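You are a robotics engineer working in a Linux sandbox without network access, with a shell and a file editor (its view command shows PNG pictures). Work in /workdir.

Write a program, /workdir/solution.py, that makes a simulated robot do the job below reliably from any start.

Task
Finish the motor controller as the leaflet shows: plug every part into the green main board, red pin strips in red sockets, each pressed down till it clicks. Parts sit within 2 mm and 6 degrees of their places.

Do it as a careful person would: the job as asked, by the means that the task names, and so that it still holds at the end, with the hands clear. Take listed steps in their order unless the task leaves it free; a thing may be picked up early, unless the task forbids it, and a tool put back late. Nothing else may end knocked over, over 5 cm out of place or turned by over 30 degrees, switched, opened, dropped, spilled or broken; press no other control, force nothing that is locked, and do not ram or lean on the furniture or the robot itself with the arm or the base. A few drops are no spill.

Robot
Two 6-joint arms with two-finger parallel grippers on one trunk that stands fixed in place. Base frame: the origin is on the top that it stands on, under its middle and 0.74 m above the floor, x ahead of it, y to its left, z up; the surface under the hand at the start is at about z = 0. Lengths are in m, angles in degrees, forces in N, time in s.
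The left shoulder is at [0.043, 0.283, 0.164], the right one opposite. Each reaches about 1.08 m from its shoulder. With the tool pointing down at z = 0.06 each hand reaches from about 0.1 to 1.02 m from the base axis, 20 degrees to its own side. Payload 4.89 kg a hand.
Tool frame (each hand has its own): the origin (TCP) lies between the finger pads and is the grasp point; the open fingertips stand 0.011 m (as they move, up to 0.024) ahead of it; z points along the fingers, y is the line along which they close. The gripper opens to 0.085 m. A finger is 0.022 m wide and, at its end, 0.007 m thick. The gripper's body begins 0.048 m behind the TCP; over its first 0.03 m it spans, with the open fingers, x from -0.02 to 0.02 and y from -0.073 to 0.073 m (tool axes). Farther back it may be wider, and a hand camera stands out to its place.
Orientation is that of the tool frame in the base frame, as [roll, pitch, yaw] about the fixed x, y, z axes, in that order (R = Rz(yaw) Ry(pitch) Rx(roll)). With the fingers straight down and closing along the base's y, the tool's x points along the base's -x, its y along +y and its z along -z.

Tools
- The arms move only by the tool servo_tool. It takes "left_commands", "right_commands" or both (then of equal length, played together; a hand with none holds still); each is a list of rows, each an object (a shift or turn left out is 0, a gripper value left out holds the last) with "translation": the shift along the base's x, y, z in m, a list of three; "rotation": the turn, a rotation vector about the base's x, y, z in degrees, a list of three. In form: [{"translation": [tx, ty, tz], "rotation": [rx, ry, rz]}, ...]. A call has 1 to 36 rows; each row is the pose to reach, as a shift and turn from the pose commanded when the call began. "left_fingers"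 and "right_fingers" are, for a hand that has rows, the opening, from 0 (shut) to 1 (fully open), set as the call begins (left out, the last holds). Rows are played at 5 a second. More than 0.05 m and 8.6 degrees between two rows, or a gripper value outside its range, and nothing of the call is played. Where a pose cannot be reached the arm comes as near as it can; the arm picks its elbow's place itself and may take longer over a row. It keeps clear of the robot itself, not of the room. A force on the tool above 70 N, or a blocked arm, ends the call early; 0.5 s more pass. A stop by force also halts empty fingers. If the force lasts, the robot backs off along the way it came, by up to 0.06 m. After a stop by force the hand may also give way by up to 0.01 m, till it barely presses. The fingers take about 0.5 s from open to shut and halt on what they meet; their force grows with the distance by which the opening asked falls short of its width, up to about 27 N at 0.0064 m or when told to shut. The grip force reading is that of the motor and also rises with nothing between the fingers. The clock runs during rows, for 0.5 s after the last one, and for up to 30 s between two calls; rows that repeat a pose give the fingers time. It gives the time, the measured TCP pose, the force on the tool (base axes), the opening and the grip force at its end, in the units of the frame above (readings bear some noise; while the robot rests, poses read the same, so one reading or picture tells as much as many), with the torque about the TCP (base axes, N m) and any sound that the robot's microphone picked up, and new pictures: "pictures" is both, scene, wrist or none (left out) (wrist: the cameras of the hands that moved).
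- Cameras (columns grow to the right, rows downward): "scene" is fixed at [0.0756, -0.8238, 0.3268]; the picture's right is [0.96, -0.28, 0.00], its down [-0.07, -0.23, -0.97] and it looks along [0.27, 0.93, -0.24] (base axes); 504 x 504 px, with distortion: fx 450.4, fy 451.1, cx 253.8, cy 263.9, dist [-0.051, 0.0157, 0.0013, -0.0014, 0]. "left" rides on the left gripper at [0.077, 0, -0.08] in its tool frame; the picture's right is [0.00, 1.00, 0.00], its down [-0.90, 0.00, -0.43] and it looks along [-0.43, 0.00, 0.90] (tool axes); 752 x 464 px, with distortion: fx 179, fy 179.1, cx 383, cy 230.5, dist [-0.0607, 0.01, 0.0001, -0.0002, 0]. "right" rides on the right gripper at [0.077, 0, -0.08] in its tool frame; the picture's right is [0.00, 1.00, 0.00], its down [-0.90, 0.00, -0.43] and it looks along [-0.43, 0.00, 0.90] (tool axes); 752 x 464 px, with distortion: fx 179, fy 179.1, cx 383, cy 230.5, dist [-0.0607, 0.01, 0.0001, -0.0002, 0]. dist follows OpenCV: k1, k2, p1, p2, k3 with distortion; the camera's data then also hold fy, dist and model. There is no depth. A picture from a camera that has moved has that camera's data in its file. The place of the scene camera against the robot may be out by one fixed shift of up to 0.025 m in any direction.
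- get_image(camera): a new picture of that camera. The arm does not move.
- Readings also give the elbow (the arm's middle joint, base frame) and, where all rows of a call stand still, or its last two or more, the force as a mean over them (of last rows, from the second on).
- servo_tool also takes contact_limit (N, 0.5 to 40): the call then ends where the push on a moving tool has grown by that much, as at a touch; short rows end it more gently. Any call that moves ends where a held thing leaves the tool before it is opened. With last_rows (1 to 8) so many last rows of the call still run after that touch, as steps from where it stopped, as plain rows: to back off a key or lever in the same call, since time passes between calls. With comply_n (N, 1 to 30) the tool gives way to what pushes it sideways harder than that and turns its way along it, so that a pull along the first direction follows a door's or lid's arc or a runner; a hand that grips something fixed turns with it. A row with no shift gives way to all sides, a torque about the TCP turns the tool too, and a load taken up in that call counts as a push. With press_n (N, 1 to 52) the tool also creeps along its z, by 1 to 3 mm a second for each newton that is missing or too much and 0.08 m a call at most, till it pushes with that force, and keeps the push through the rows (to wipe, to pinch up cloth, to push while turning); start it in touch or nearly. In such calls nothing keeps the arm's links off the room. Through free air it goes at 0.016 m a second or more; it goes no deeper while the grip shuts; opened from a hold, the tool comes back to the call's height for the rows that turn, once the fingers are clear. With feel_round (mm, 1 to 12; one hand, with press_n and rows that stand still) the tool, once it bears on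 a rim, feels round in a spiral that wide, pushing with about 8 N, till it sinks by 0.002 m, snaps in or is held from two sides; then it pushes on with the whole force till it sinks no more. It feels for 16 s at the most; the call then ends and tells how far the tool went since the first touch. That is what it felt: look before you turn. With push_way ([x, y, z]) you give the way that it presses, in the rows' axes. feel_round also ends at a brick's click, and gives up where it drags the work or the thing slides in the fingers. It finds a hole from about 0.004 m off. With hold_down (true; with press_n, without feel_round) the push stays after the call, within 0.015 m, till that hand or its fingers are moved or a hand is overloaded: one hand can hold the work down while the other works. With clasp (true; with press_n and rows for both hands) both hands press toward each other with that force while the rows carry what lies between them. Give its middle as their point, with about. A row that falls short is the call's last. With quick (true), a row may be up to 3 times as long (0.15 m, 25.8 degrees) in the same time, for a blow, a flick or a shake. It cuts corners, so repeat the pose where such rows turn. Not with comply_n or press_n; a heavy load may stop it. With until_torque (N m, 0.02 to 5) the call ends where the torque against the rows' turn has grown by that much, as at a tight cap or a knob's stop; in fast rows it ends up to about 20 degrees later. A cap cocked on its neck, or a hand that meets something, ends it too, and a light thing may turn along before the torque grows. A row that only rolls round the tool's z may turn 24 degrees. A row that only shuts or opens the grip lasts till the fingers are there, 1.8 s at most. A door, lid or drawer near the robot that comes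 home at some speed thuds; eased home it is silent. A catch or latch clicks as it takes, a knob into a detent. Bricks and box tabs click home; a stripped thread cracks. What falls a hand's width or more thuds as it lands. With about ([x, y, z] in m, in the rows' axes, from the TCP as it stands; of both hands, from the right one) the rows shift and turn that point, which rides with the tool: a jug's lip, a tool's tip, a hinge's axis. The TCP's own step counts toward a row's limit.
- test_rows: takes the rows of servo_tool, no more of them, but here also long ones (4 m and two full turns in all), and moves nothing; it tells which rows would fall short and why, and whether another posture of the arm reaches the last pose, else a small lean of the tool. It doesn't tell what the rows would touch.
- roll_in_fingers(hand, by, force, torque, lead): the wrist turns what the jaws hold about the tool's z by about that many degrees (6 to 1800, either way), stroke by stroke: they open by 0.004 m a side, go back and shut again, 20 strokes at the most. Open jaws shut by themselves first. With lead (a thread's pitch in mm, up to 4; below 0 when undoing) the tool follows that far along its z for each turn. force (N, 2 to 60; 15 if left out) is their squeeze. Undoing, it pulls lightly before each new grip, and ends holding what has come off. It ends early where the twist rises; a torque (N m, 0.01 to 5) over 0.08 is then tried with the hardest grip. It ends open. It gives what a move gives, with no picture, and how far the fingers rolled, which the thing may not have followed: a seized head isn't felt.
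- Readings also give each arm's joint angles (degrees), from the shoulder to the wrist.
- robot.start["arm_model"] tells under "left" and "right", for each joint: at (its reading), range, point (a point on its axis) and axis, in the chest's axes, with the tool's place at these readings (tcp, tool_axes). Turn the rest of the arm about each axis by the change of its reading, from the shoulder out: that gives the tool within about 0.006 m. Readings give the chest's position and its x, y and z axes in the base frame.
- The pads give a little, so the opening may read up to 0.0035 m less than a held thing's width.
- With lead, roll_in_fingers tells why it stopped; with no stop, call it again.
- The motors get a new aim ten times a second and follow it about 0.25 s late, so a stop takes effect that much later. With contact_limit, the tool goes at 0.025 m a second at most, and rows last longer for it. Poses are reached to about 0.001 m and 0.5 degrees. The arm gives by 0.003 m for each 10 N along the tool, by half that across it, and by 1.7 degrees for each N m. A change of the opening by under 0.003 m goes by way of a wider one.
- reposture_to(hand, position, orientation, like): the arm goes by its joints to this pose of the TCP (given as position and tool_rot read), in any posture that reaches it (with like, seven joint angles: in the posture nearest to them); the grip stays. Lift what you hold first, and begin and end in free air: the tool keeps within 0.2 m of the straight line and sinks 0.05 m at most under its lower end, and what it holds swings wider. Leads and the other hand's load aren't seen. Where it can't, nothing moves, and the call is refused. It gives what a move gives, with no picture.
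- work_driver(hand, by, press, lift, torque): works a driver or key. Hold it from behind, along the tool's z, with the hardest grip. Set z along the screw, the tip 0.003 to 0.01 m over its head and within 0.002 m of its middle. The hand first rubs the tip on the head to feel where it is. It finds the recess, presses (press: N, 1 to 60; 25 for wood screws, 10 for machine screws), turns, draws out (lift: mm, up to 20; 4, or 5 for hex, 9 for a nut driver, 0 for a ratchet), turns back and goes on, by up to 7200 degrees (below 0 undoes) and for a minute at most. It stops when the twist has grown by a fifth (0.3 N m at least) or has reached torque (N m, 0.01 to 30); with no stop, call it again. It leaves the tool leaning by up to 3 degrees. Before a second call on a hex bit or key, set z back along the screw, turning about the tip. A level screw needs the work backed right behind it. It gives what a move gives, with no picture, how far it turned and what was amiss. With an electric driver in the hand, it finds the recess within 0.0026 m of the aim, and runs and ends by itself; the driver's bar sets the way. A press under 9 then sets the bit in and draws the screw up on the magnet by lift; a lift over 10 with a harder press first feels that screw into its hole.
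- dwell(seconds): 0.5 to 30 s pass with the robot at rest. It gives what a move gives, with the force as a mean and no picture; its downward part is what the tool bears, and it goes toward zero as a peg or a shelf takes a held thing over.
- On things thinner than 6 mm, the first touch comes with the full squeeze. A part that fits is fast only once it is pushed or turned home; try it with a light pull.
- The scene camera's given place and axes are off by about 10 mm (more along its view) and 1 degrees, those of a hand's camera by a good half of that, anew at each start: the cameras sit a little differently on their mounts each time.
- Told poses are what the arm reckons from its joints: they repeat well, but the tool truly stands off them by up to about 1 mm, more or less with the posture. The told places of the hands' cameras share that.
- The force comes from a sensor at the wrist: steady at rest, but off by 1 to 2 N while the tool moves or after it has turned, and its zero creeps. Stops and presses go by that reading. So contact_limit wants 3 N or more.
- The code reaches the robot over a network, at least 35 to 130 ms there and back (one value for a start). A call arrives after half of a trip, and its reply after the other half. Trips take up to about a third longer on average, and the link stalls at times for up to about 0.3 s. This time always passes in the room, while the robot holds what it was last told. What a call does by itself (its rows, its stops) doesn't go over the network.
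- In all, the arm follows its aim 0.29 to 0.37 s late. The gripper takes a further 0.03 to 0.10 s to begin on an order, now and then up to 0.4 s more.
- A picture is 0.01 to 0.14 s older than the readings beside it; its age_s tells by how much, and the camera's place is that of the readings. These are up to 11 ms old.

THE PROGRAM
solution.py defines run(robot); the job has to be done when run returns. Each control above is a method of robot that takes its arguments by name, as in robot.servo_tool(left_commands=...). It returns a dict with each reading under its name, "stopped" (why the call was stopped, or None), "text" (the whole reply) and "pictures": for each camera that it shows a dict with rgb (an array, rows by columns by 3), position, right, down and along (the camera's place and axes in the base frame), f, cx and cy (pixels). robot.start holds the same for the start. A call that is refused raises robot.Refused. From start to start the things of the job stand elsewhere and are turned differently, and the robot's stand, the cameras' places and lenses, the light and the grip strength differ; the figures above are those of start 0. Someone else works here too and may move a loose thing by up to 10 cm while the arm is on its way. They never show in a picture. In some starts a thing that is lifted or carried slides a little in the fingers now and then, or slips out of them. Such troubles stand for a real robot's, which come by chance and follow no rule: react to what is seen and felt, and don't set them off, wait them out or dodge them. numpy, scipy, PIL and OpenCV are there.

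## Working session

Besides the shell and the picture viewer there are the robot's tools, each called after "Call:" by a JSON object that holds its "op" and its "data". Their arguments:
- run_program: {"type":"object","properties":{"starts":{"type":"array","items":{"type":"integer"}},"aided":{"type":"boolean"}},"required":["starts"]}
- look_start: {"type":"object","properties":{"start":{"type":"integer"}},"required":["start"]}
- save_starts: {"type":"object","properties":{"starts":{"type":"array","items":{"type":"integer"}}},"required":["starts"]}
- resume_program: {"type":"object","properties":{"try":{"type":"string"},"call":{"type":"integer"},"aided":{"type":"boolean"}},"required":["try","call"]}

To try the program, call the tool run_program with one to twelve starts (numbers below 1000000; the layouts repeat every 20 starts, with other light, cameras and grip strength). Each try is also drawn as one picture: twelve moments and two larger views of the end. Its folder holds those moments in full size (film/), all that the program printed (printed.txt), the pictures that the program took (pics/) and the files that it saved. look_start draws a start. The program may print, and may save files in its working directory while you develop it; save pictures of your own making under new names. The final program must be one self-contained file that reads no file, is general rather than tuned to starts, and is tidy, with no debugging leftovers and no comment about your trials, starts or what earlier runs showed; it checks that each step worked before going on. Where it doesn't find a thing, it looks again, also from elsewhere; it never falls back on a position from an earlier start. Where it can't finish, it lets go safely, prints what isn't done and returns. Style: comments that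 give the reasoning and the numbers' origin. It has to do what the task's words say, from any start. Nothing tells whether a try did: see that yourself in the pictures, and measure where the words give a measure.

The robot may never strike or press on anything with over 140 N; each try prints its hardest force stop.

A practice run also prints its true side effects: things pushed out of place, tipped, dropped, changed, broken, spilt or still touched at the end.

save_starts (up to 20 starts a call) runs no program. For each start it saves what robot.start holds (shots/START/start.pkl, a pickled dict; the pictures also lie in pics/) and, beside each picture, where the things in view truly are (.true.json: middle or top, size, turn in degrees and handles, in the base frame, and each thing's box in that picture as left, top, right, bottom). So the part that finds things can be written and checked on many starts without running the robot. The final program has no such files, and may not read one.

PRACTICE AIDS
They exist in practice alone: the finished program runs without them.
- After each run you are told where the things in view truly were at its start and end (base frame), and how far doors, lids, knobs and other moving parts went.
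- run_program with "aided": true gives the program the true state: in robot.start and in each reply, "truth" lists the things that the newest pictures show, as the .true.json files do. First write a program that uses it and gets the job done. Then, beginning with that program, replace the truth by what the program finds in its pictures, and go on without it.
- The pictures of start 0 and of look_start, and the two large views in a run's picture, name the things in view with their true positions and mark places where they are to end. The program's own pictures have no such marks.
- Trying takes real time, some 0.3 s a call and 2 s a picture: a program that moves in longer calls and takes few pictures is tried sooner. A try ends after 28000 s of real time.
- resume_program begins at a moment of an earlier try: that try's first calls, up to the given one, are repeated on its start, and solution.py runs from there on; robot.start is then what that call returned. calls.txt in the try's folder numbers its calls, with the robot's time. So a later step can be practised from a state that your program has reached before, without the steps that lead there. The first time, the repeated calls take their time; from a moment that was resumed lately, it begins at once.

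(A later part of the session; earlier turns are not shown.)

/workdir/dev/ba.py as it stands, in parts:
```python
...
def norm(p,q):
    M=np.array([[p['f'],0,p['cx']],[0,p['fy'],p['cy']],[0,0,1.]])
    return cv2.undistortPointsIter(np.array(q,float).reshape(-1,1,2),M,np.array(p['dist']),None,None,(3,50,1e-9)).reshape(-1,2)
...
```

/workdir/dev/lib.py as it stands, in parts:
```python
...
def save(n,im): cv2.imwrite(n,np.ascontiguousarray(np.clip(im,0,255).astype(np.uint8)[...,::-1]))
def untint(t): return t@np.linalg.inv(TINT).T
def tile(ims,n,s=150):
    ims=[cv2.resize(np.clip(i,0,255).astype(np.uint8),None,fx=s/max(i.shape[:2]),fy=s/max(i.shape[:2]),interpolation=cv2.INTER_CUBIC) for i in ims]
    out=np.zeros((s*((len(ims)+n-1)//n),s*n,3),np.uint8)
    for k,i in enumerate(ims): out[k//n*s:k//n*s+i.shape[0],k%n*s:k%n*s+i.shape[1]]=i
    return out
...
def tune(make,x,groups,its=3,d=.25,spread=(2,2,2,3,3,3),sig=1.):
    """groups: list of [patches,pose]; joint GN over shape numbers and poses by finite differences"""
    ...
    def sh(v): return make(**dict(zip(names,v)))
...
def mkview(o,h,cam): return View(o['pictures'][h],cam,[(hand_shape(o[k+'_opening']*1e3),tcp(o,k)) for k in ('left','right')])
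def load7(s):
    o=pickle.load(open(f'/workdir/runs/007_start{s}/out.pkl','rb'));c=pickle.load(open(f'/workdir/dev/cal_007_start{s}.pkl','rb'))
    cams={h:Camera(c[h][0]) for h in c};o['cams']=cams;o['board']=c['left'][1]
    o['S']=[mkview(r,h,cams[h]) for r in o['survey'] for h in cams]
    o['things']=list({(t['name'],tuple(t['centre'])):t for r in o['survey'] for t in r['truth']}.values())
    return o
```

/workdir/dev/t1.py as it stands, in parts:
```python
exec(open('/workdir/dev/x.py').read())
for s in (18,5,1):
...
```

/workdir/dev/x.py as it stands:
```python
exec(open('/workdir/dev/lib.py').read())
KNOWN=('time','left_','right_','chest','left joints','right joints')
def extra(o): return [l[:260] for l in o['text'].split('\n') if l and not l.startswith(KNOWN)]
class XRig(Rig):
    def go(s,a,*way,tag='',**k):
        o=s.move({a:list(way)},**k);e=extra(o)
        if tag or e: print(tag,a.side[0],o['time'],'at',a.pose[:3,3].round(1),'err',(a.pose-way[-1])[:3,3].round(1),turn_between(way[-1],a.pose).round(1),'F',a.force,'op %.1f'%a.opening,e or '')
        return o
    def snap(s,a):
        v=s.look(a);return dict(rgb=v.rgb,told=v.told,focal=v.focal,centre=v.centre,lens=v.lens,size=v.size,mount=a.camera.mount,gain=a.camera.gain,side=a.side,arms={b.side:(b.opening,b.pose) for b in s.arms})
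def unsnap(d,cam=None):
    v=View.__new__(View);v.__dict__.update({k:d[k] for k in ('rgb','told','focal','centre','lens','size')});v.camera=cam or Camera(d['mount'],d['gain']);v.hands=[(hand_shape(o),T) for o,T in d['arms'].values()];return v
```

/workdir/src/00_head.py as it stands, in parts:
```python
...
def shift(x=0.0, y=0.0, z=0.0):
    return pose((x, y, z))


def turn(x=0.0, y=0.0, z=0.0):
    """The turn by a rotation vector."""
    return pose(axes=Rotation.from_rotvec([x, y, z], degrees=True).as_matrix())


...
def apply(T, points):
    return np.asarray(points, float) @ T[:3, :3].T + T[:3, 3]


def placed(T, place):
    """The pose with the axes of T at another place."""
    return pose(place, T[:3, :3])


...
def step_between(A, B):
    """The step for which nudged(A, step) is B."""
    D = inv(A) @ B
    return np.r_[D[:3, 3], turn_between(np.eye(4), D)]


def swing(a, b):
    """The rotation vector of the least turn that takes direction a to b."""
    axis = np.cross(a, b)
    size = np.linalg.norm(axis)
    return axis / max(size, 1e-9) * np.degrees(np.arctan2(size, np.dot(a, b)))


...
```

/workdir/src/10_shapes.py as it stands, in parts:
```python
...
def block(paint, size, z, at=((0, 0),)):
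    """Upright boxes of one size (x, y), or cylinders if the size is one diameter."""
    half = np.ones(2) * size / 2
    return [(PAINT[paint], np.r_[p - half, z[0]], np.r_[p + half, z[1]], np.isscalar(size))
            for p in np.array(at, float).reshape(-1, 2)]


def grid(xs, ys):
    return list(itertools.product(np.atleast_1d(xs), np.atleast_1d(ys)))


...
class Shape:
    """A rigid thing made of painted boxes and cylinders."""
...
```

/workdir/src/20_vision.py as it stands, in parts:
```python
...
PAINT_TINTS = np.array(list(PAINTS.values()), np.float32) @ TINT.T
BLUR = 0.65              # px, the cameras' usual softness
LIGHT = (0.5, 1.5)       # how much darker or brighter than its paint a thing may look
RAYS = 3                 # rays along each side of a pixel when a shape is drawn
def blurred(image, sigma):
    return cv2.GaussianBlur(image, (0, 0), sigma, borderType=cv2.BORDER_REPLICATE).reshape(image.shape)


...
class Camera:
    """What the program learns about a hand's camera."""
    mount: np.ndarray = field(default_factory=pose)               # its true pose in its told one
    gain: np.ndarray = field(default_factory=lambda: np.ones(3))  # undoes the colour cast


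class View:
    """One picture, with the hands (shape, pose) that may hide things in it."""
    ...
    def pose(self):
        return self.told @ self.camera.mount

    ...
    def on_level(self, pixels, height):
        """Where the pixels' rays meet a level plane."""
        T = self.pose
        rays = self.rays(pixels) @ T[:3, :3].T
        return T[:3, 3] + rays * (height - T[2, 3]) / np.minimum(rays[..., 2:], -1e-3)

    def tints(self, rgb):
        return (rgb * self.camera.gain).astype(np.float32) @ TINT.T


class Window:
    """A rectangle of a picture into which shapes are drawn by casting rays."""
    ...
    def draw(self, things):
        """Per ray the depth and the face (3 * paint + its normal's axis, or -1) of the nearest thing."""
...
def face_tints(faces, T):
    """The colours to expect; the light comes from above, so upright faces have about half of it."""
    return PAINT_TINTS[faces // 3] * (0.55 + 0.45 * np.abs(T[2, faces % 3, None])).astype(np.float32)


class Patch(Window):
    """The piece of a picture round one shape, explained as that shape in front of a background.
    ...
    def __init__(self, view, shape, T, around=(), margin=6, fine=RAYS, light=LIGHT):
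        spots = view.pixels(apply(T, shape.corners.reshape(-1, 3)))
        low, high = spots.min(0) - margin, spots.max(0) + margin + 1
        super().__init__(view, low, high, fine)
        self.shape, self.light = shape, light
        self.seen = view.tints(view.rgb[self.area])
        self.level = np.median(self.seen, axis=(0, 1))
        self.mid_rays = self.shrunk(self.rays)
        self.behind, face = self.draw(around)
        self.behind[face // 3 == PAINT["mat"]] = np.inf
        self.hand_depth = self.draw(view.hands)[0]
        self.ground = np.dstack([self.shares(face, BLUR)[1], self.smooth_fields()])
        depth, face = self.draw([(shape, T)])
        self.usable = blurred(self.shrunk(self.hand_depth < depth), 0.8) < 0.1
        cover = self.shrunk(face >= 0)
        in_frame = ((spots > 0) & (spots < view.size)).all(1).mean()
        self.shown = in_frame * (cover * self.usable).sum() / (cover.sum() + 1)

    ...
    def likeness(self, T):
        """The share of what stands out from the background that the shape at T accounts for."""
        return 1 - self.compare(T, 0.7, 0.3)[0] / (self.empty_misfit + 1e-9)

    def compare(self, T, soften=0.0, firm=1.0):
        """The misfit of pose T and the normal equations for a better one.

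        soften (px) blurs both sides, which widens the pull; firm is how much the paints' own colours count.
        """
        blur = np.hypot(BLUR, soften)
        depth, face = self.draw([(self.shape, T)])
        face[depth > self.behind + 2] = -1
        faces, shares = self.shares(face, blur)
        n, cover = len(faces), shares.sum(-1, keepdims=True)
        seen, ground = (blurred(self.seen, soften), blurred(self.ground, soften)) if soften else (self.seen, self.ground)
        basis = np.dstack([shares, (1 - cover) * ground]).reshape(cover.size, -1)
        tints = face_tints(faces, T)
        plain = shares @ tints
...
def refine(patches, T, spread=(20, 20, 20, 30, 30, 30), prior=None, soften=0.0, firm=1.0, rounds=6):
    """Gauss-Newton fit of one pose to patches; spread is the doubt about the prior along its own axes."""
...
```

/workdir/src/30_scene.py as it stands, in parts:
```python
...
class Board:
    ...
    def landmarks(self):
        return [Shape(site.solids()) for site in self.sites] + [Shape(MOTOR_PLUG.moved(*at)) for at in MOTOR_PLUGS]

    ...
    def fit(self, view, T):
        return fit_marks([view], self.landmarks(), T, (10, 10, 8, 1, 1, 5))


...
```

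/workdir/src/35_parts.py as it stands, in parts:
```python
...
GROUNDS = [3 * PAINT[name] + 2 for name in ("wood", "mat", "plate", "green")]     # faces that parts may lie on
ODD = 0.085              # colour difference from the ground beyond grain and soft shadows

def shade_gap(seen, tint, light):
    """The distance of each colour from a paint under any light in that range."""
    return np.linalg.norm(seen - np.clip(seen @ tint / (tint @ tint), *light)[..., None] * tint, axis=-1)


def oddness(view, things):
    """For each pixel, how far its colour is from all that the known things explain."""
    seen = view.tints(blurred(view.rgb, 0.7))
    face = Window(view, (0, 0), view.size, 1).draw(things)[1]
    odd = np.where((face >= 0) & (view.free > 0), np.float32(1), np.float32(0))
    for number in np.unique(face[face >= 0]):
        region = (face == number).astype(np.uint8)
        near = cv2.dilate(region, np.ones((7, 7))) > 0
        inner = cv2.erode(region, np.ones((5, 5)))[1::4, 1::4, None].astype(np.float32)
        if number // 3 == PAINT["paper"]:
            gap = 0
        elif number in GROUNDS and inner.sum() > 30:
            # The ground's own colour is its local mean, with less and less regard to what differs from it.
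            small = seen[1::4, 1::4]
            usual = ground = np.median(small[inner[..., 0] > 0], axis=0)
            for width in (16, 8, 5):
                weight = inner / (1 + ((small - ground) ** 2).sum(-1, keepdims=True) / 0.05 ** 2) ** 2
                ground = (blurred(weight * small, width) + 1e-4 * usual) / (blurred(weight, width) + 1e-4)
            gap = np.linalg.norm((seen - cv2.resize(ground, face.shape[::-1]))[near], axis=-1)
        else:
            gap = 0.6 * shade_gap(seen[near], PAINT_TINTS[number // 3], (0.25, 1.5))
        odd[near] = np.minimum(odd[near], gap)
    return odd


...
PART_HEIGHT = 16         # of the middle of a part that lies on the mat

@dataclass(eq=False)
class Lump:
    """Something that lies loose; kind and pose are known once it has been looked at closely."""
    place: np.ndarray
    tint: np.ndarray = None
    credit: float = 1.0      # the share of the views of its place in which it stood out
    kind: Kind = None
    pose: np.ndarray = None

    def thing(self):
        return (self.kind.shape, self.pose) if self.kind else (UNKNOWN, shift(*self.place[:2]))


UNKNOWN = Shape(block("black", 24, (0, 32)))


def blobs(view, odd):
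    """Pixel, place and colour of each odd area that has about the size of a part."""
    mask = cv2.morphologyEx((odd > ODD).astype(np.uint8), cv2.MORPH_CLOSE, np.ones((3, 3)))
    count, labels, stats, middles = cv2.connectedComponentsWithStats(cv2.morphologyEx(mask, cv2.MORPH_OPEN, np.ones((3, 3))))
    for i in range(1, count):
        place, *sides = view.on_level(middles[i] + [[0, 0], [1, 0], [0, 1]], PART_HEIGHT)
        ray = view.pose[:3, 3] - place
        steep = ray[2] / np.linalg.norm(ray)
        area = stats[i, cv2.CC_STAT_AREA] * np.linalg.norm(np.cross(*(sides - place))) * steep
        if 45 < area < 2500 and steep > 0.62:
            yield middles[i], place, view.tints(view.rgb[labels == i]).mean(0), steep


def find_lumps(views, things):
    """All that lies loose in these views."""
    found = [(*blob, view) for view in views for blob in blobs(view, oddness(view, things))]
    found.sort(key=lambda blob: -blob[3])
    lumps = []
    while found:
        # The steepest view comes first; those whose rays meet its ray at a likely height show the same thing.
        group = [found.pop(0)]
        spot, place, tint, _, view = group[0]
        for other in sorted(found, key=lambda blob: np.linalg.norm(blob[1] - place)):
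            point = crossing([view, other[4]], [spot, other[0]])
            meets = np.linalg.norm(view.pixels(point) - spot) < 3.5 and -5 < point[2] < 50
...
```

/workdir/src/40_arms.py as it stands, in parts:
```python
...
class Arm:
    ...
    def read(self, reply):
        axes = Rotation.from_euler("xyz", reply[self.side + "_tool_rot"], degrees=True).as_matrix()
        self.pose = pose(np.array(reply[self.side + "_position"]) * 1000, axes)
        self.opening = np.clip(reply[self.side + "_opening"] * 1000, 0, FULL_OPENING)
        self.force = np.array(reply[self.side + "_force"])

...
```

View /tmp/a.png

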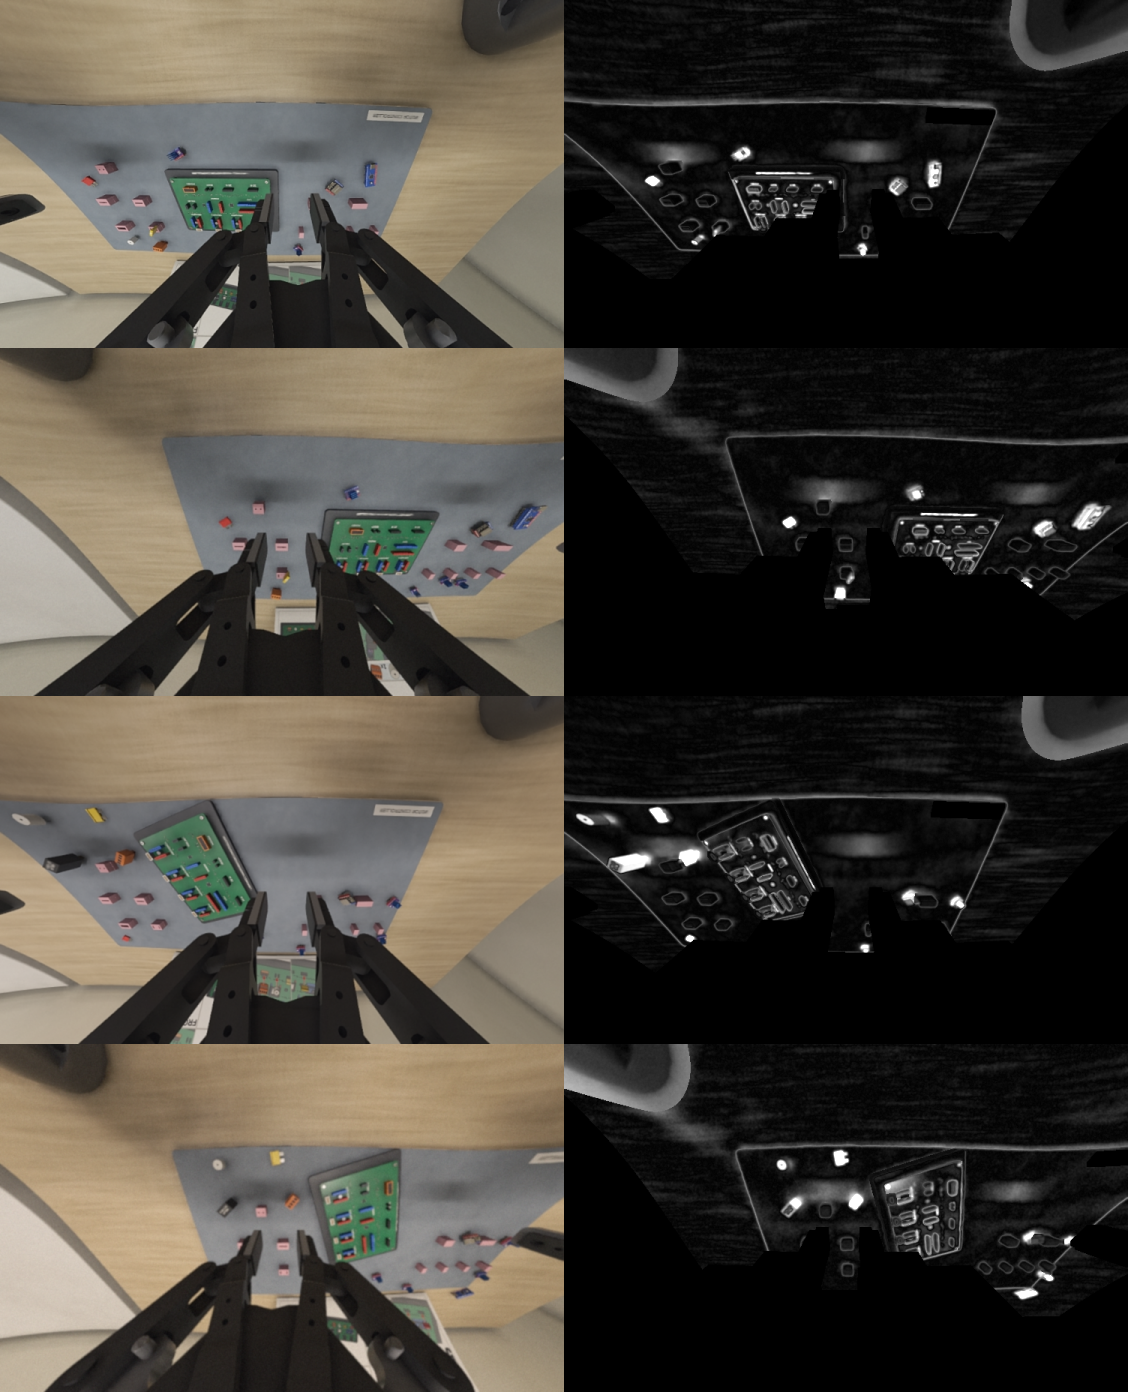

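```bash
cd /workdir && python3 - <<'E'
p='src/35_parts.py';s=open(p).read()
s=s.replace('''    return np.linalg.norm(seen - np.clip(seen @ tint / (tint @ tint), *light)[..., None] * tint, axis=-1)''','''    gain = np.clip((seen * tint).sum(-1) / (tint * tint).sum(-1), *light)
    return np.linalg.norm(seen - gain[..., None] * tint, axis=-1)''')
s=s.replace('''gap = np.linalg.norm((seen - cv2.resize(ground, face.shape[::-1]))[near], axis=-1)''','''gap = shade_gap(seen[near], cv2.resize(ground, face.shape[::-1])[near], (0.85, 1))''')
s=s.replace("ODD = 0.085 ","ODD = 0.07  ")
a=s.index('@dataclass(eq=False)\nclass Lump')
s=s[:a]+'''@dataclass(eq=False)
class Lump:
    """Something that lies loose, with the kind and pose that suit it best so far."""
    kind: Kind
    pose: np.ndarray
    odds: np.ndarray         # how well each kind suits it
    checked: bool = False    # from close by

    @property
    def place(self):
        return apply(self.pose, self.kind.shape.middle)


class Album:
    """Small pictures of every kind of part from all sides, to tell roughly what lies somewhere and how."""
    CELL, SIDE, COUNT = 2.0, 26, 200     # mm a cell; cells that span the longest part; sides about 14 degrees apart

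    def __init__(self):
        i = np.arange(self.COUNT)
        self.turns = [turn(x=x) @ turn(z=z) for x, z in zip(np.degrees(np.arccos(1 - (2 * i + 1) / self.COUNT)), 137.508 * i)]
        middle, far = (self.SIDE - 1) / 2, 170
        blank = dict(rgb=np.zeros((self.SIDE, self.SIDE, 3)), position=(0, 0, -far / 1000), right=(1, 0, 0),
                     down=(0, 1, 0), along=(0, 0, 1), f=far / self.CELL, cx=middle, cy=middle)
        window = Window(View(blank, Camera(), ()), (0, 0), (self.SIDE, self.SIDE), 2)
        pictures, covers = [], []
        for kind in KINDS:
            shape = Shape([solid for solid in kind.shape.solids if np.median(solid[2] - solid[1]) > 1.2])
            for R in self.turns:
                faces, shares = window.shares(window.draw([(shape, R @ shift(*-kind.shape.middle))])[1], 0.4)
                pictures.append((shares @ face_tints(faces, R)).reshape(-1, 3))
                covers.append(shares.sum(-1).ravel())
        self.covers, pictures = np.array(covers), np.array(pictures)
        self.power = ((pictures ** 2).sum(-1) / (self.covers + 1e-6)).sum(1, keepdims=True)
        self.pictures = pictures.reshape(len(pictures), -1)

    def match(self, view, odd, place, play):
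        """Tries all pictures in all turns within so many cells of a place.

        Returns by how much each (kind, try) lessens the squared colour error, and what gives a try's pose.
        """
        ray = place - view.pose[:3, 3]
        planes = [shift(*place) @ turn(*swing(UP, ray)) @ turn(z=z) for z in range(0, 360, 15)]
        cells = row(self.SIDE + 2 * play, self.CELL)
        flat = np.stack(np.meshgrid(cells, cells, 0), -1)[:, :, 0]
        spots = view.pixels(np.vstack([apply(plane, flat) for plane in planes])).astype(np.float32)
        seen = view.tints(cv2.remap(blurred(view.rgb, 0.7), spots, None, cv2.INTER_LINEAR))
        relief = cv2.remap(odd, spots, None, cv2.INTER_LINEAR) ** 2 - (seen ** 2).sum(-1)
        tries = list(itertools.product(range(len(planes)), range(2 * play + 1), range(2 * play + 1)))
        seen, relief = (np.array([image[k * len(cells) + v:][:self.SIDE, u:u + self.SIDE].ravel() for k, v, u in tries]).T
                        for image in (seen, relief))
        common = self.pictures @ seen
        light = np.clip(common / self.power, *LIGHT)
        gains = self.covers @ relief + light * (2 * common - light * self.power)

        def pose_of(kind, number):
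            k, v, u = tries[number % len(tries)]
            return (planes[k] @ shift((u - play) * self.CELL, (v - play) * self.CELL)
                    @ self.turns[number // len(tries)] @ shift(*-kind.shape.middle))

        return gains.reshape(len(KINDS), -1), pose_of


def blobs(view, odd):
    """Pixel, place and steepness of the ray for each odd area that has about the size of a part."""
    mask = cv2.morphologyEx((odd > ODD).astype(np.uint8), cv2.MORPH_CLOSE, np.ones((3, 3)))
    _, _, stats, middles = cv2.connectedComponentsWithStats(cv2.morphologyEx(mask, cv2.MORPH_OPEN, np.ones((3, 3))))
    for pixels, middle in zip(stats[1:, cv2.CC_STAT_AREA], middles[1:]):
        place, *sides = view.on_level(middle + [[0, 0], [1, 0], [0, 1]], PART_HEIGHT)
        ray = view.pose[:3, 3] - place
        steep = ray[2] / np.linalg.norm(ray)
        if 45 < pixels * np.linalg.norm(np.cross(*(sides - place))) * steep < 2500 and steep > 0.62:
            yield middle, place, steep
'''
open(p,'w').write(s)
E
cat >> dev/x.py <<'E'
def scene7(s):
    o=load7(s);M,L=pickle.load(open(f'/workdir/dev/mat{s}.pkl','rb'));b=Board();b.pose=o['board']
    o['known']=[(TABLE,M),(MAT,M),(LEAFLET,L),(TRUNK,pose()),(b.shape(),b.pose)]
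    for c in o['cams'].values():
        px=np.vstack([v.rgb[(Window(v,(0,0),v.size,1).draw(o['known'])[1]==3*PAINT['mat']+2)&(v.free>0)] for v in o['S'] if v.camera is c])
        c.gain=np.array(PAINTS['mat'])/np.median(px,0)
    return o
def kind_of(t): return [k for k in KINDS if k.name in t['name']][0]
E
cat > dev/t3.py <<'E'
exec(open('/workdir/dev/x.py').read())
t=time.time();A=Album();print(time.time()-t);ims=[]
for s in (1,5,6,8,9,18):
    o=scene7(s);print(s,[c.gain for c in o['cams'].values()])
    for t,h,rs in o['parts']:
        c=np.array(t['centre'])*1e3;G=[]
        for r in rs:
            v=mkview(r,h,o['cams'][h]);odd=oddness(v,o['known']);t0=time.time();g,f=A.match(v,odd,c,2);G.append(g.max(1));dt=time.time()-t0
            u=v.pixels(c).astype(int).clip(28,[724,436]);ims.append(v.rgb[u[1]-28:u[1]+28,u[0]-28:u[0]+28]*v.camera.gain)
        G=np.sum(G,0);k=KINDS.index(kind_of(t))
        if G.argmax()!=k or s==1:print('  %-22s'%t['name'],G,'' if G.argmax()==k else 'WRONG')
print(dt)
save('/tmp/a.png',tile(ims,12,112))
E
python3 dev/t3.py
```

```text
0.4678475856781006
1 [array([0.96, 1.06, 1.21]), array([1.17, 1.23, 1.33])]
  white buzzer           [-1.22 -0.57 -0.32 -0.66 -1.35 -1.19  0.47 -6.8 ] 
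  orange terminal block  [1.3  1.25 4.3  4.23 6.12 5.87 2.23 8.73] 
  black radio module     [ 0.13  0.21  0.69  1.15 -0.9  -0.93  0.71 -4.49] WRONG
  purple stepper driver  [ 0.72  0.66  0.45  0.81 -0.79 -1.31  0.76 -6.82] WRONG
  purple stepper driver  [ 1.    0.5   0.23  0.27 -0.06 -0.79  0.49 -5.6 ] 
  blue processor board   [ 0.14  0.66 -0.13 -1.66 -1.14 -1.55  0.07 -8.77] 
  purple stepper driver  [  0.14   0.14   0.19  -2.58  -1.31  -1.6   -0.1  -10.82] WRONG
  purple stepper driver  [ 1.4   0.58  0.38 -0.05 -1.33 -1.8   0.09 -8.93] 
  red blade fuse         [1.59 1.23 4.03 1.72 7.76 3.45 2.17 6.19] 
  yellow blade fuse      [-1.39 -0.76  2.29  3.    3.58 11.94  2.94  7.6 ] 
  black relay            [ 0.46  0.94  2.28  4.89 -0.63 -0.64  1.23 -3.03] 
5 [array([1.11, 1.12, 1.15]), array([1.08, 1.1 , 1.15])]
  purple stepper driver  [ 0.55  0.46  0.26  0.5  -0.57 -1.2   0.62 -5.95] WRONG
  black radio module     [-0.82 -0.6   0.05  0.06 -0.85 -0.74  0.7  -4.31] WRONG
6 [array([0.76, 0.79, 0.82]), array([0.92, 0.9 , 0.93])]
  black radio module     [-1.75 -0.97 -0.26 -0.77 -0.91 -0.85  0.54 -4.82] WRONG
  blue processor board   [-0.08  0.03 -0.09 -0.57 -1.14 -1.37  0.22 -7.78] WRONG
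  purple stepper driver  [ 1.01  0.62  0.46  0.38 -0.27 -0.58  1.65 -3.29] WRONG
8 [array([1.03, 1.08, 1.12]), array([0.93, 0.99, 1.06])]
  black radio module     [ 0.2   0.53  0.92  1.61  0.09 -0.09  1.4  -2.45] WRONG
9 [array([1.02, 0.99, 0.98]), array([1.05, 0.97, 0.96])]
  purple stepper driver  [ 0.51  0.42  0.21  0.58 -0.3  -0.89  0.63 -5.28] WRONG
  purple stepper driver  [ 1.07  0.94  0.9   1.32 -1.09 -1.49  0.71 -6.65] WRONG
  purple stepper driver  [-1.53 -1.18 -0.11 -2.17 -0.68 -0.41  0.64 -3.2 ] WRONG
  black radio module     [ 0.56  1.09  2.24  3.95 -0.27 -0.36  2.15 -2.17] WRONG
18 [array([0.87, 0.94, 1.02]), array([0.91, 0.94, 1.03])]
  purple stepper driver  [ 0.69  0.68  0.42  0.78 -0.51 -0.94  0.49 -5.81] WRONG
  black radio module     [-1.13 -0.67  0.01 -1.21 -0.82 -0.68  0.91 -5.09] WRONG
0.037090301513671875
```

View /tmp/a.png

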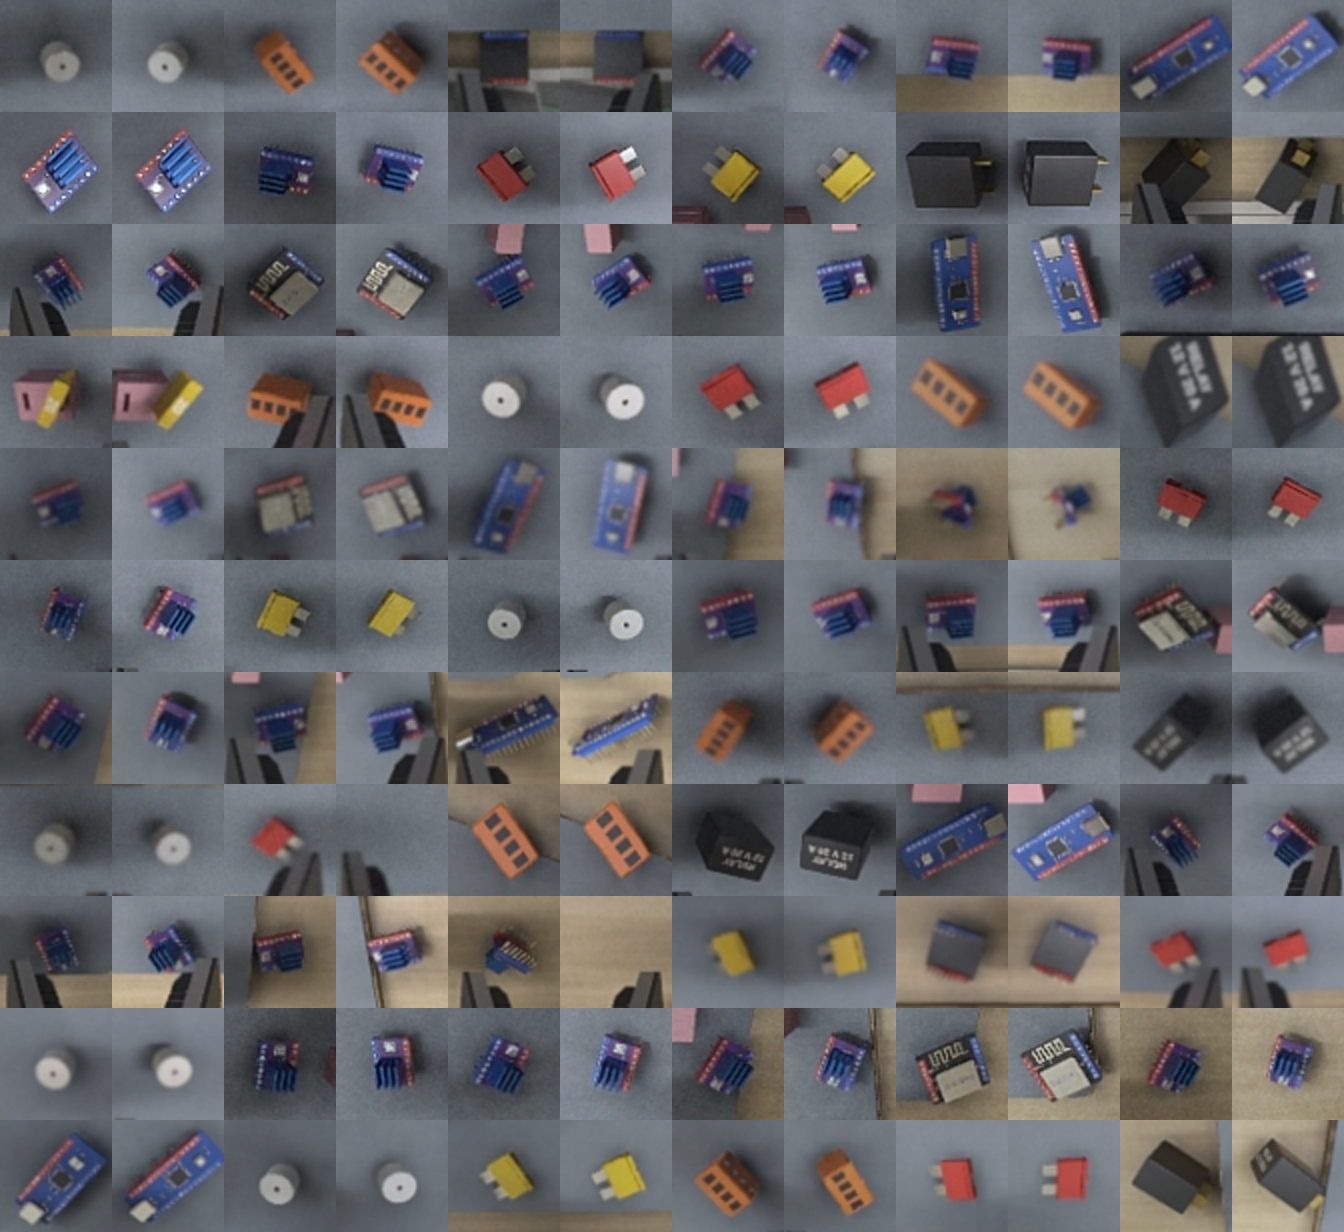

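```bash
cd /workdir && python3 - <<'E'
p='src/20_vision.py';s=open(p).read()
s=s.replace("BLUR = 0.65              # px, the cameras' usual softness\n","")
s=s.replace('''# undoes the colour cast
''','''# undoes the colour cast
    blur: float = 0.7                                             # px
''')
s=s.replace("self.shares(face, BLUR)","self.shares(face, view.camera.blur)").replace("np.hypot(BLUR, soften)","np.hypot(self.view.camera.blur, soften)")
open(p,'w').write(s)
open('src/30_scene.py','a').write('''def measure_blur(view, marks, T):
    """Sets the camera's blur to that with which the marks look most like their pictures."""
    patches = [Patch(view, mark, T, (), 3) for mark in marks]

    def misfit(blur):
        view.camera.blur = blur
        return sum(patch.compare(T, 0, 0.03)[0] for patch in patches)

    view.camera.blur = min(np.arange(0.4, 1.7, 0.15), key=misfit)


def balance_colours(camera, views, things):
    """Sets the camera's gain so that the mat has its own colour."""
    mat = [view.rgb[(Window(view, (0, 0), view.size, 1).draw(things)[1] // 3 == PAINT["mat"]) & (view.free > 0)]
           for view in views if view.camera is camera]
    camera.gain = PAINTS["mat"] / np.median(np.vstack(mat), axis=0)


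''')
p='dev/x.py';s=open(p).read()
a=s.index("    for c in o['cams'].values():");b=s.index("    return o\ndef kind_of")
s=s[:a]+'''    for h,c in o['cams'].items():
        balance_colours(c,o['S'],o['known']);v=mkview(o[h][1],h,c);measure_blur(v,b.landmarks(),b.fit(v,b.pose))
'''+s[b:]
open(p,'w').write(s)
E
cat > dev/t4.py <<'E'
exec(open('/workdir/dev/x.py').read())
out=[]
for s in (1,5,6,8,9,18):
    o=scene7(s);print(s,[round(c.blur,2) for c in o['cams'].values()])
    for t,h,rs in o['parts']:
        now=[min([u for u in r['truth'] if u['name']==t['name']],key=lambda u:np.linalg.norm(np.subtract(u['centre'],t['centre']))) for r in rs]
        if np.linalg.norm(np.subtract(now[0]['centre'],now[1]['centre']))>.002: continue
        out.append(dict(s=s,t=now[0],V=[mkview(r,h,o['cams'][h]) for r in rs],known=o['known']))
pickle.dump(out,open('dev/close.pkl','wb'))
E
python3 dev/t4.py
cat > dev/t5.py <<'E'
exec(open('/workdir/dev/x.py').read())
D=pickle.load(open('dev/close.pkl','rb'));ims=[]
for k in KINDS:
    n=0
    for d in sorted(D,key=lambda d:d['V'][0].camera.blur):
        t=d['t']
        if kind_of(t) is not k or t['tilt']>2 or n>=2: continue
        n+=1;T=shift(*np.array(t['centre'])*1e3)@turn(z=t['yaw'])@shift(*-k.shape.middle)
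        P=[Patch(v,k.shape,T,d['known'],4) for v in d['V']];F=refine(P,T,firm=.03)
        print(k.name,step_between(T,F.pose),[round(float(p.likeness(F.pose)),2) for p in P])
        for p in P:
            p.compare(F.pose,0,.03);m=p.model;p.compare(F.pose,0,100);ims+=[untint(p.seen),untint(m),untint(p.model)]
save('/tmp/a.png',tile(ims,12,125))
E
python3 dev/t5.py
```

```text
1 [np.float64(1.15), np.float64(0.85)]
5 [np.float64(0.85), np.float64(1.0)]
6 [np.float64(1.3), np.float64(0.85)]
8 [np.float64(1.0), np.float64(1.45)]
9 [np.float64(0.85), np.float64(1.3)]
18 [np.float64(0.85), np.float64(1.0)]
stepper driver [ 0.85 -0.09  1.68 -5.15  1.86  0.81] [0.12, 0.09]
stepper driver [-1.31 -0.75 -1.27 -2.14  0.7   0.57] [0.4, 0.56]
processor board [ 0.56  0.74 -0.39  0.26 -0.33  0.09] [0.7, 0.64]
processor board [-0.21 -0.71 -0.15  1.03 -0.86  0.01] [0.57, 0.62]
radio module [-0.18 -1.23 -1.06 -0.96 -0.92  0.35] [0.46, 0.45]
radio module [-1.3   0.07 -1.41  2.28  0.81 -0.96] [0.56, 0.46]
relay [-0.4  -0.77 -0.53 -1.61  1.32 -0.33] [0.43, 0.38]
relay [ -1.92   2.66 -11.16  -6.91  -3.08  -1.32] [0.1, 0.09]
yellow blade fuse [-0.56  1.02 -0.2   0.53  0.99 -0.37] [0.47, 0.52]
buzzer [ 1.21  0.14 -0.73 -0.13  0.43 13.32] [0.86, 0.85]
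buzzer [-0.7  -0.03 -0.37  0.97  0.4  -9.92] [0.92, 0.91]
terminal block [-1.34 -1.81 -1.95 -7.95  5.51 -0.52] [0.74, 0.74]
terminal block [ 0.22 -1.03 -0.18 -2.81  1.15 -0.11] [0.78, 0.77]
```

View /tmp/a.png

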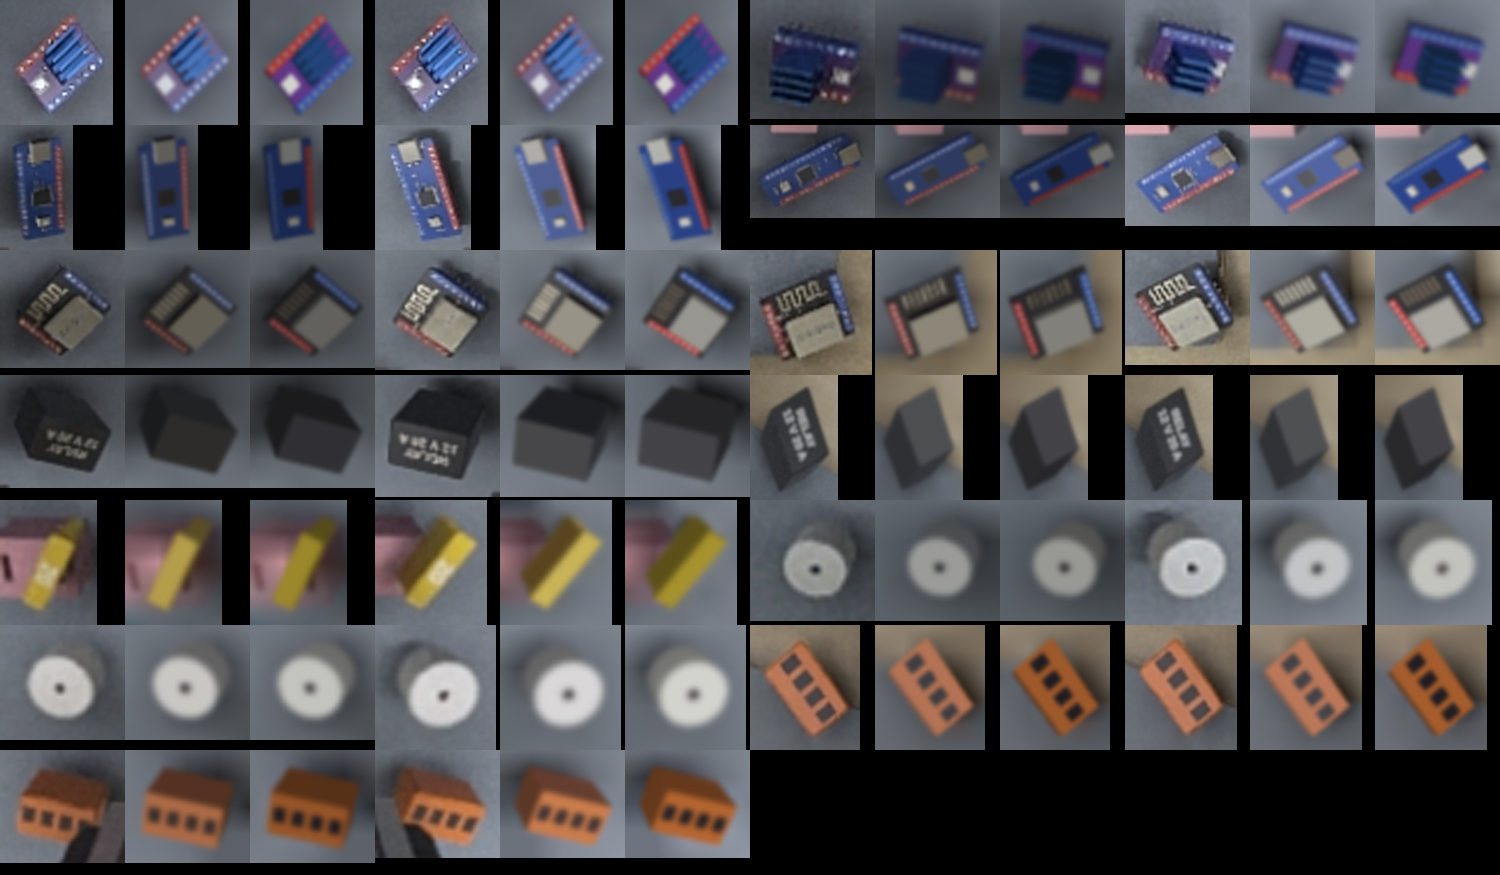

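```bash
cd /workdir && python3 - <<'E'
p='src/20_vision.py';s=open(p).read()
s=s.replace('''    blur: float = 0.7                                             # px
''','')
s=s.replace("self.shares(face, view.camera.blur)","self.shares(face, BLUR)").replace("np.hypot(self.view.camera.blur, soften)","np.hypot(BLUR, soften)")
s=s.replace("LIGHT = (0.5","BLUR = 0.6               # px, the cameras' usual softness\nLIGHT = (0.5")
open(p,'w').write(s)
p='src/30_scene.py';s=open(p).read()
s=s[:s.index('def measure_blur')]+s[s.index('def balance_colours'):];open(p,'w').write(s)
p='dev/x.py';s=open(p).read()
s=s.replace(";v=mkview(o[h][1],h,c);measure_blur(v,b.landmarks(),b.fit(v,b.pose))","");open(p,'w').write(s)
E
cat > dev/t6.py <<'E'
exec(open('/workdir/dev/x.py').read())
D=pickle.load(open('dev/close.pkl','rb'));ims=[]
def driver(w,l,sw,sl,py,px,ps,ph,hx,hy,ho,hb,fw,dot):
    return Shape(block("gold", (0.6, 0.6), (-PIN, 0), grid(row(2, 12.7), row(8))),
    block("red", (sw, sl), (0, 4.2), (-6.35, 0)), block("blue", (sw, sl), (0, 4.2), (6.35, 0)),
    block("purple", (w, l), (2.5, 4.1)),block("white", (dot, dot), (4.2, 4.7), grid(row(2, 12.7), row(8))),
    block("white", (ps, ps), (4.1, ph), (px, py)),
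    block("fins", (hx, hy), (4.1, hb), (0, ho)), block("fins", (fw, hy), (hb, 15), grid(row(4, (hx-fw)/3), ho)))
def cpu(l,w,cx,sw,sl,ul,uw,uh,ux,cs,cp,bx,bl,bw,dot):
    return Shape(block("gold", (0.6, 0.6), (-PIN, 0), grid(row(15), row(2, 15.24))),
    block("red", (sl, sw), (0, 4.2), (0, 7.62)), block("blue", (sl, sw), (0, 4.2), (0, -7.62)),
    block("navy", (l, w), (2.5, 4.1),(cx,0)),block("white", (dot, dot), (4.2, 4.7), grid(row(15), row(2, 15.24))),
    block("steel", (ul, uw), (4.1, uh), (ux, 0)), block("black", (cs, cs), (4.1, 5.1), (cp, 0)),block("paper", (bl, bw), (4.1, 5.8), (bx, 0)))
def radio(l,w,cy,sw,sl,ul,uw,uh,uy,ay,al,dot):
    return Shape(block("gold", (0.6, 0.6), (-PIN, 0), grid(row(2, 22), row(8))),
    block("red", (sw, sl), (0, 4.2), (-11, 0)), block("blue", (sw, sl), (0, 4.2), (11, 0)),
    block("black", (l, w), (2.5, 4.1),(0,cy)),block("white", (dot, dot), (4.2, 4.7), grid(row(2, 22), row(8))),
    block("steel", (ul, uw), (4.1, uh), (0, uy)), block("tan", (14, al), (4.1, 4.15), (-.6, ay)))
def relay(l,w,h,a,b,c,d):
    return Shape(block("black", (l, w), (0, h)), block("gold", (0.8, 6.3), (-PIN, 0), grid(row(2, 12.6), 0)),block("steel",(a,b),(h-.1,h+.02),grid(0,[c,d])))
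def term(l,w,h,a,b,c,p,dz):
    return Shape(block("orange", (l, w), (0, h)), block("orange", (17, 5), (-PIN, 0)),block("hole", (a, b), (h-.1, h+.02), grid(row(4, p/3), c)),block("steel", (3.4, 0.1), (dz-1.7, dz+1.7), grid(row(4, 5.08), -w/2)))
def buz(d,h,o): return Shape(block("white", d, (0, h)), block("hole", o, (h-.1, h+.02)),block("steel", (0.7, 0.7), (-PIN, 0), grid(row(2, 7.6), 0)))
def fu(paint):
    return lambda l,L,h,H,bw,sp,pin:Shape(block(paint, (l, 3.8), (0, h)), block(paint, (L, 5.1), (h, H)),block("steel", (bw, 0.7), (-pin, 0), grid(row(2, sp), 0)))
FU=dict(l=18.2,L=19.2,h=10.5,H=12.5,bw=5.2,sp=9.3,pin=6)
M=[(driver,dict(w=15.4,l=20.5,sw=2.4,sl=20.3,py=-7.5,px=0,ps=3.6,ph=5.6,hx=8.8,hy=9.3,ho=1,hb=6.5,fw=1,dot=1)),
(cpu,dict(l=43.2,w=18,cx=0,sw=2.4,sl=38.1,ul=9.2,uw=7.7,uh=8,ux=-19.4,cs=7,cp=2,bx=13,bl=3.6,bw=4.4,dot=1)),
(radio,dict(l=24.8,w=24,cy=0,sw=2.4,sl=20.3,ul=16,uw=14,uh=7.1,uy=-3.8,ay=8.3,al=5.5,dot=1)),
(relay,dict(l=22.6,w=16,h=25,a=16,b=3,c=2.4,d=-2.4)),(fu('red'),FU),(fu('yellow'),FU),(buz,dict(d=14,h=11,o=2.2)),(term,dict(l=21,w=13,h=16,a=3.2,b=4.6,c=0,p=15.24,dz=10))]
col={}
for k,(mk,x) in zip(KINDS,M):
    G=[];sh=mk(**x)
    for d in D:
        t=d['t']
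        if kind_of(t) is not k or (t['tilt']>2 and k.name[-4:] not in('fuse','elay')): continue
        c=[]
        for R in ([pose()] if t['tilt']<3 else [turn(x=t['tilt']),turn(x=-t['tilt'])]+[turn(z=z)@turn(y=90) for z in (0,90,180,270)]):
            T=shift(*np.array(t['centre'])*1e3)@turn(z=t['yaw'])@R@shift(*-sh.middle)
            P=[Patch(v,sh,T,d['known'],4) for v in d['V']];F=refine(P,T,(2,2,2,1,1,1),firm=.03);c.append((sum(p.likeness(F.pose) for p in P),P,placed(T,F.pose[:3,3])))
        l,P,T=max(c,key=lambda c:c[0])
        if min(p.shown for p in P)>.9:G.append([P,T])
    x=tune(mk,x,G,its=3,spread=(2,2,2,.3,.3,.5),sig=.7);print(k.name,len(G),x)
    for P,T in G:
        for p in P:
            faces,shares=p.shares(p.draw([(p.shape,T)])[1],BLUR);cover=shares.sum(-1,keepdims=True)
            B=np.dstack([shares,(1-cover)*p.ground]).reshape(cover.size,-1);C=np.linalg.solve(B.T@B+.01*np.eye(B.shape[1]),B.T@(p.seen.reshape(-1,3)-p.level))+p.level
            for f,c,a in zip(faces,C,(shares**2).sum((0,1))): col.setdefault((k.name[:5],list(PAINTS)[f//3],int(abs(T[2,f%3])>.7)),[]).append(np.r_[untint(c)*a,a])
    for P,T in G[:3]:
        for p in P: ims+=[untint(p.seen),untint(p.model)]
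for k,v in col.items():
    v=np.sum(v,0)
    if v[3]>15:print(k,(v[:3]/v[3]).astype(int),end='; ')
save('/tmp/a.png',tile(ims,12,125))
E
time python3 dev/t6.py
```

```text
stepper driver 21 {'w': 15.43, 'l': 20.16, 'sw': 2.88, 'sl': 20.15, 'py': -7.63, 'px': 0.0, 'ps': 3.73, 'ph': 5.82, 'hx': 8.98, 'hy': 9.06, 'ho': 1.6, 'hb': 6.84, 'fw': 1.17, 'dot': 0.8}
processor board 5 {'l': 43.4, 'w': 17.74, 'cx': 0.36, 'sw': 3.0, 'sl': 37.95, 'ul': 8.72, 'uw': 7.74, 'uh': 7.85, 'ux': -18.96, 'cs': 7.59, 'cp': 1.8, 'bx': 12.98, 'bl': 4.02, 'bw': 4.75, 'dot': 0.67}
radio module 3 {'l': 24.66, 'w': 23.89, 'cy': 0.01, 'sw': 2.86, 'sl': 20.34, 'ul': 15.78, 'uw': 13.34, 'uh': 7.07, 'uy': -4.21, 'ay': 8.11, 'al': 6.2, 'dot': 0.74}
relay 5 {'l': 22.39, 'w': 15.3, 'h': 24.58, 'a': 15.93, 'b': 3.22, 'c': 2.17, 'd': -2.17}
red blade fuse 5 {'l': 18.34, 'L': 18.54, 'h': 11.07, 'H': 12.51, 'bw': 5.26, 'sp': 9.51, 'pin': 6.24}
yellow blade fuse 6 {'l': 18.41, 'L': 18.64, 'h': 11.06, 'H': 12.56, 'bw': 5.23, 'sp': 9.55, 'pin': 6.08}
buzzer 6 {'d': 14.06, 'h': 10.78, 'o': 2.17}
terminal block 5 {'l': 20.64, 'w': 12.87, 'h': 15.22, 'a': 3.55, 'b': 4.72, 'c': 0.59, 'p': 15.2, 'dz': 9.18}
('stepp', 'red', 0) [78 45 50]; ('stepp', 'red', 1) [120  76  84]; ('stepp', 'blue', 0) [40 47 76]; ('stepp', 'blue', 1) [ 79  87 125]; ('stepp', 'purple', 0) [66 54 78]; ('stepp', 'purple', 1) [73 60 94]; ('stepp', 'fins', 0) [25 33 65]; ('stepp', 'fins', 1) [ 55  81 122]; ('stepp', 'white', 0) [122 120 131]; ('stepp', 'white', 1) [153 152 157]; ('stepp', 'gold', 0) [69 65 68]; ('proce', 'paper', 0) [21 29 51]; ('proce', 'paper', 1) [147 147 149]; ('proce', 'red', 0) [75 44 52]; ('proce', 'red', 1) [131  87  96]; ('proce', 'blue', 0) [37 46 73]; ('proce', 'blue', 1) [ 81  96 140]; ('proce', 'navy', 0) [50 59 88];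 ('proce', 'navy', 1) [ 64  77 122]; ('proce', 'black', 1) [67 68 74]; ('proce', 'white', 1) [197 184 199]; ('proce', 'steel', 0) [58 59 66]; ('proce', 'steel', 1) [141 139 133]; ('radio', 'red', 0) [81 57 59]; ('radio', 'red', 1) [124  79  75]; ('radio', 'blue', 0) [33 37 58]; ('radio', 'blue', 1) [ 80  92 127]; ('radio', 'black', 0) [58 61 67]; ('radio', 'black', 1) [62 59 60]; ('radio', 'tan', 1) [120 117 107]; ('radio', 'steel', 0) [58 56 53]; ('radio', 'steel', 1) [140 136 125]; ('relay', 'black', 0) [39 40 41]; ('relay', 'black', 1) [60 60 62]; ('relay', 'gold', 0) [39 34 24]; ('relay', 'gold', 1) [117 103  66]; ('relay', 'steel', 0) [98 95 90]; ('relay', 'steel', 1) [115 116 116]; ('red b', 'red', 0) [85 42 44]; ('red b', 'red', 1) [159  69  65]; ('red b', 'steel', 1) [152 146 137]; ('yello', 'yellow', 0) [86 72 36]; ('yello', 'yellow', 1) [167 146  63]; ('yello', 'steel', 0) [72 63 66]; ('yello', 'steel', 1) [128 124 114]; ('buzze', 'hole', 1) [71 69 65]; ('buzze', 'white', 0) [94 94 94]; ('buzze', 'white', 1) [175 174 173]; ('termi', 'hole', 1) [89 70 64]; ('termi', 'orange', 0) [92 58 43]; ('termi', 'orange', 1) [172 115  82]; ('termi', 'steel', 0) [74 61 57]; 
real	0m40.988s
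user	0m40.791s
sys	0m0.180s
```

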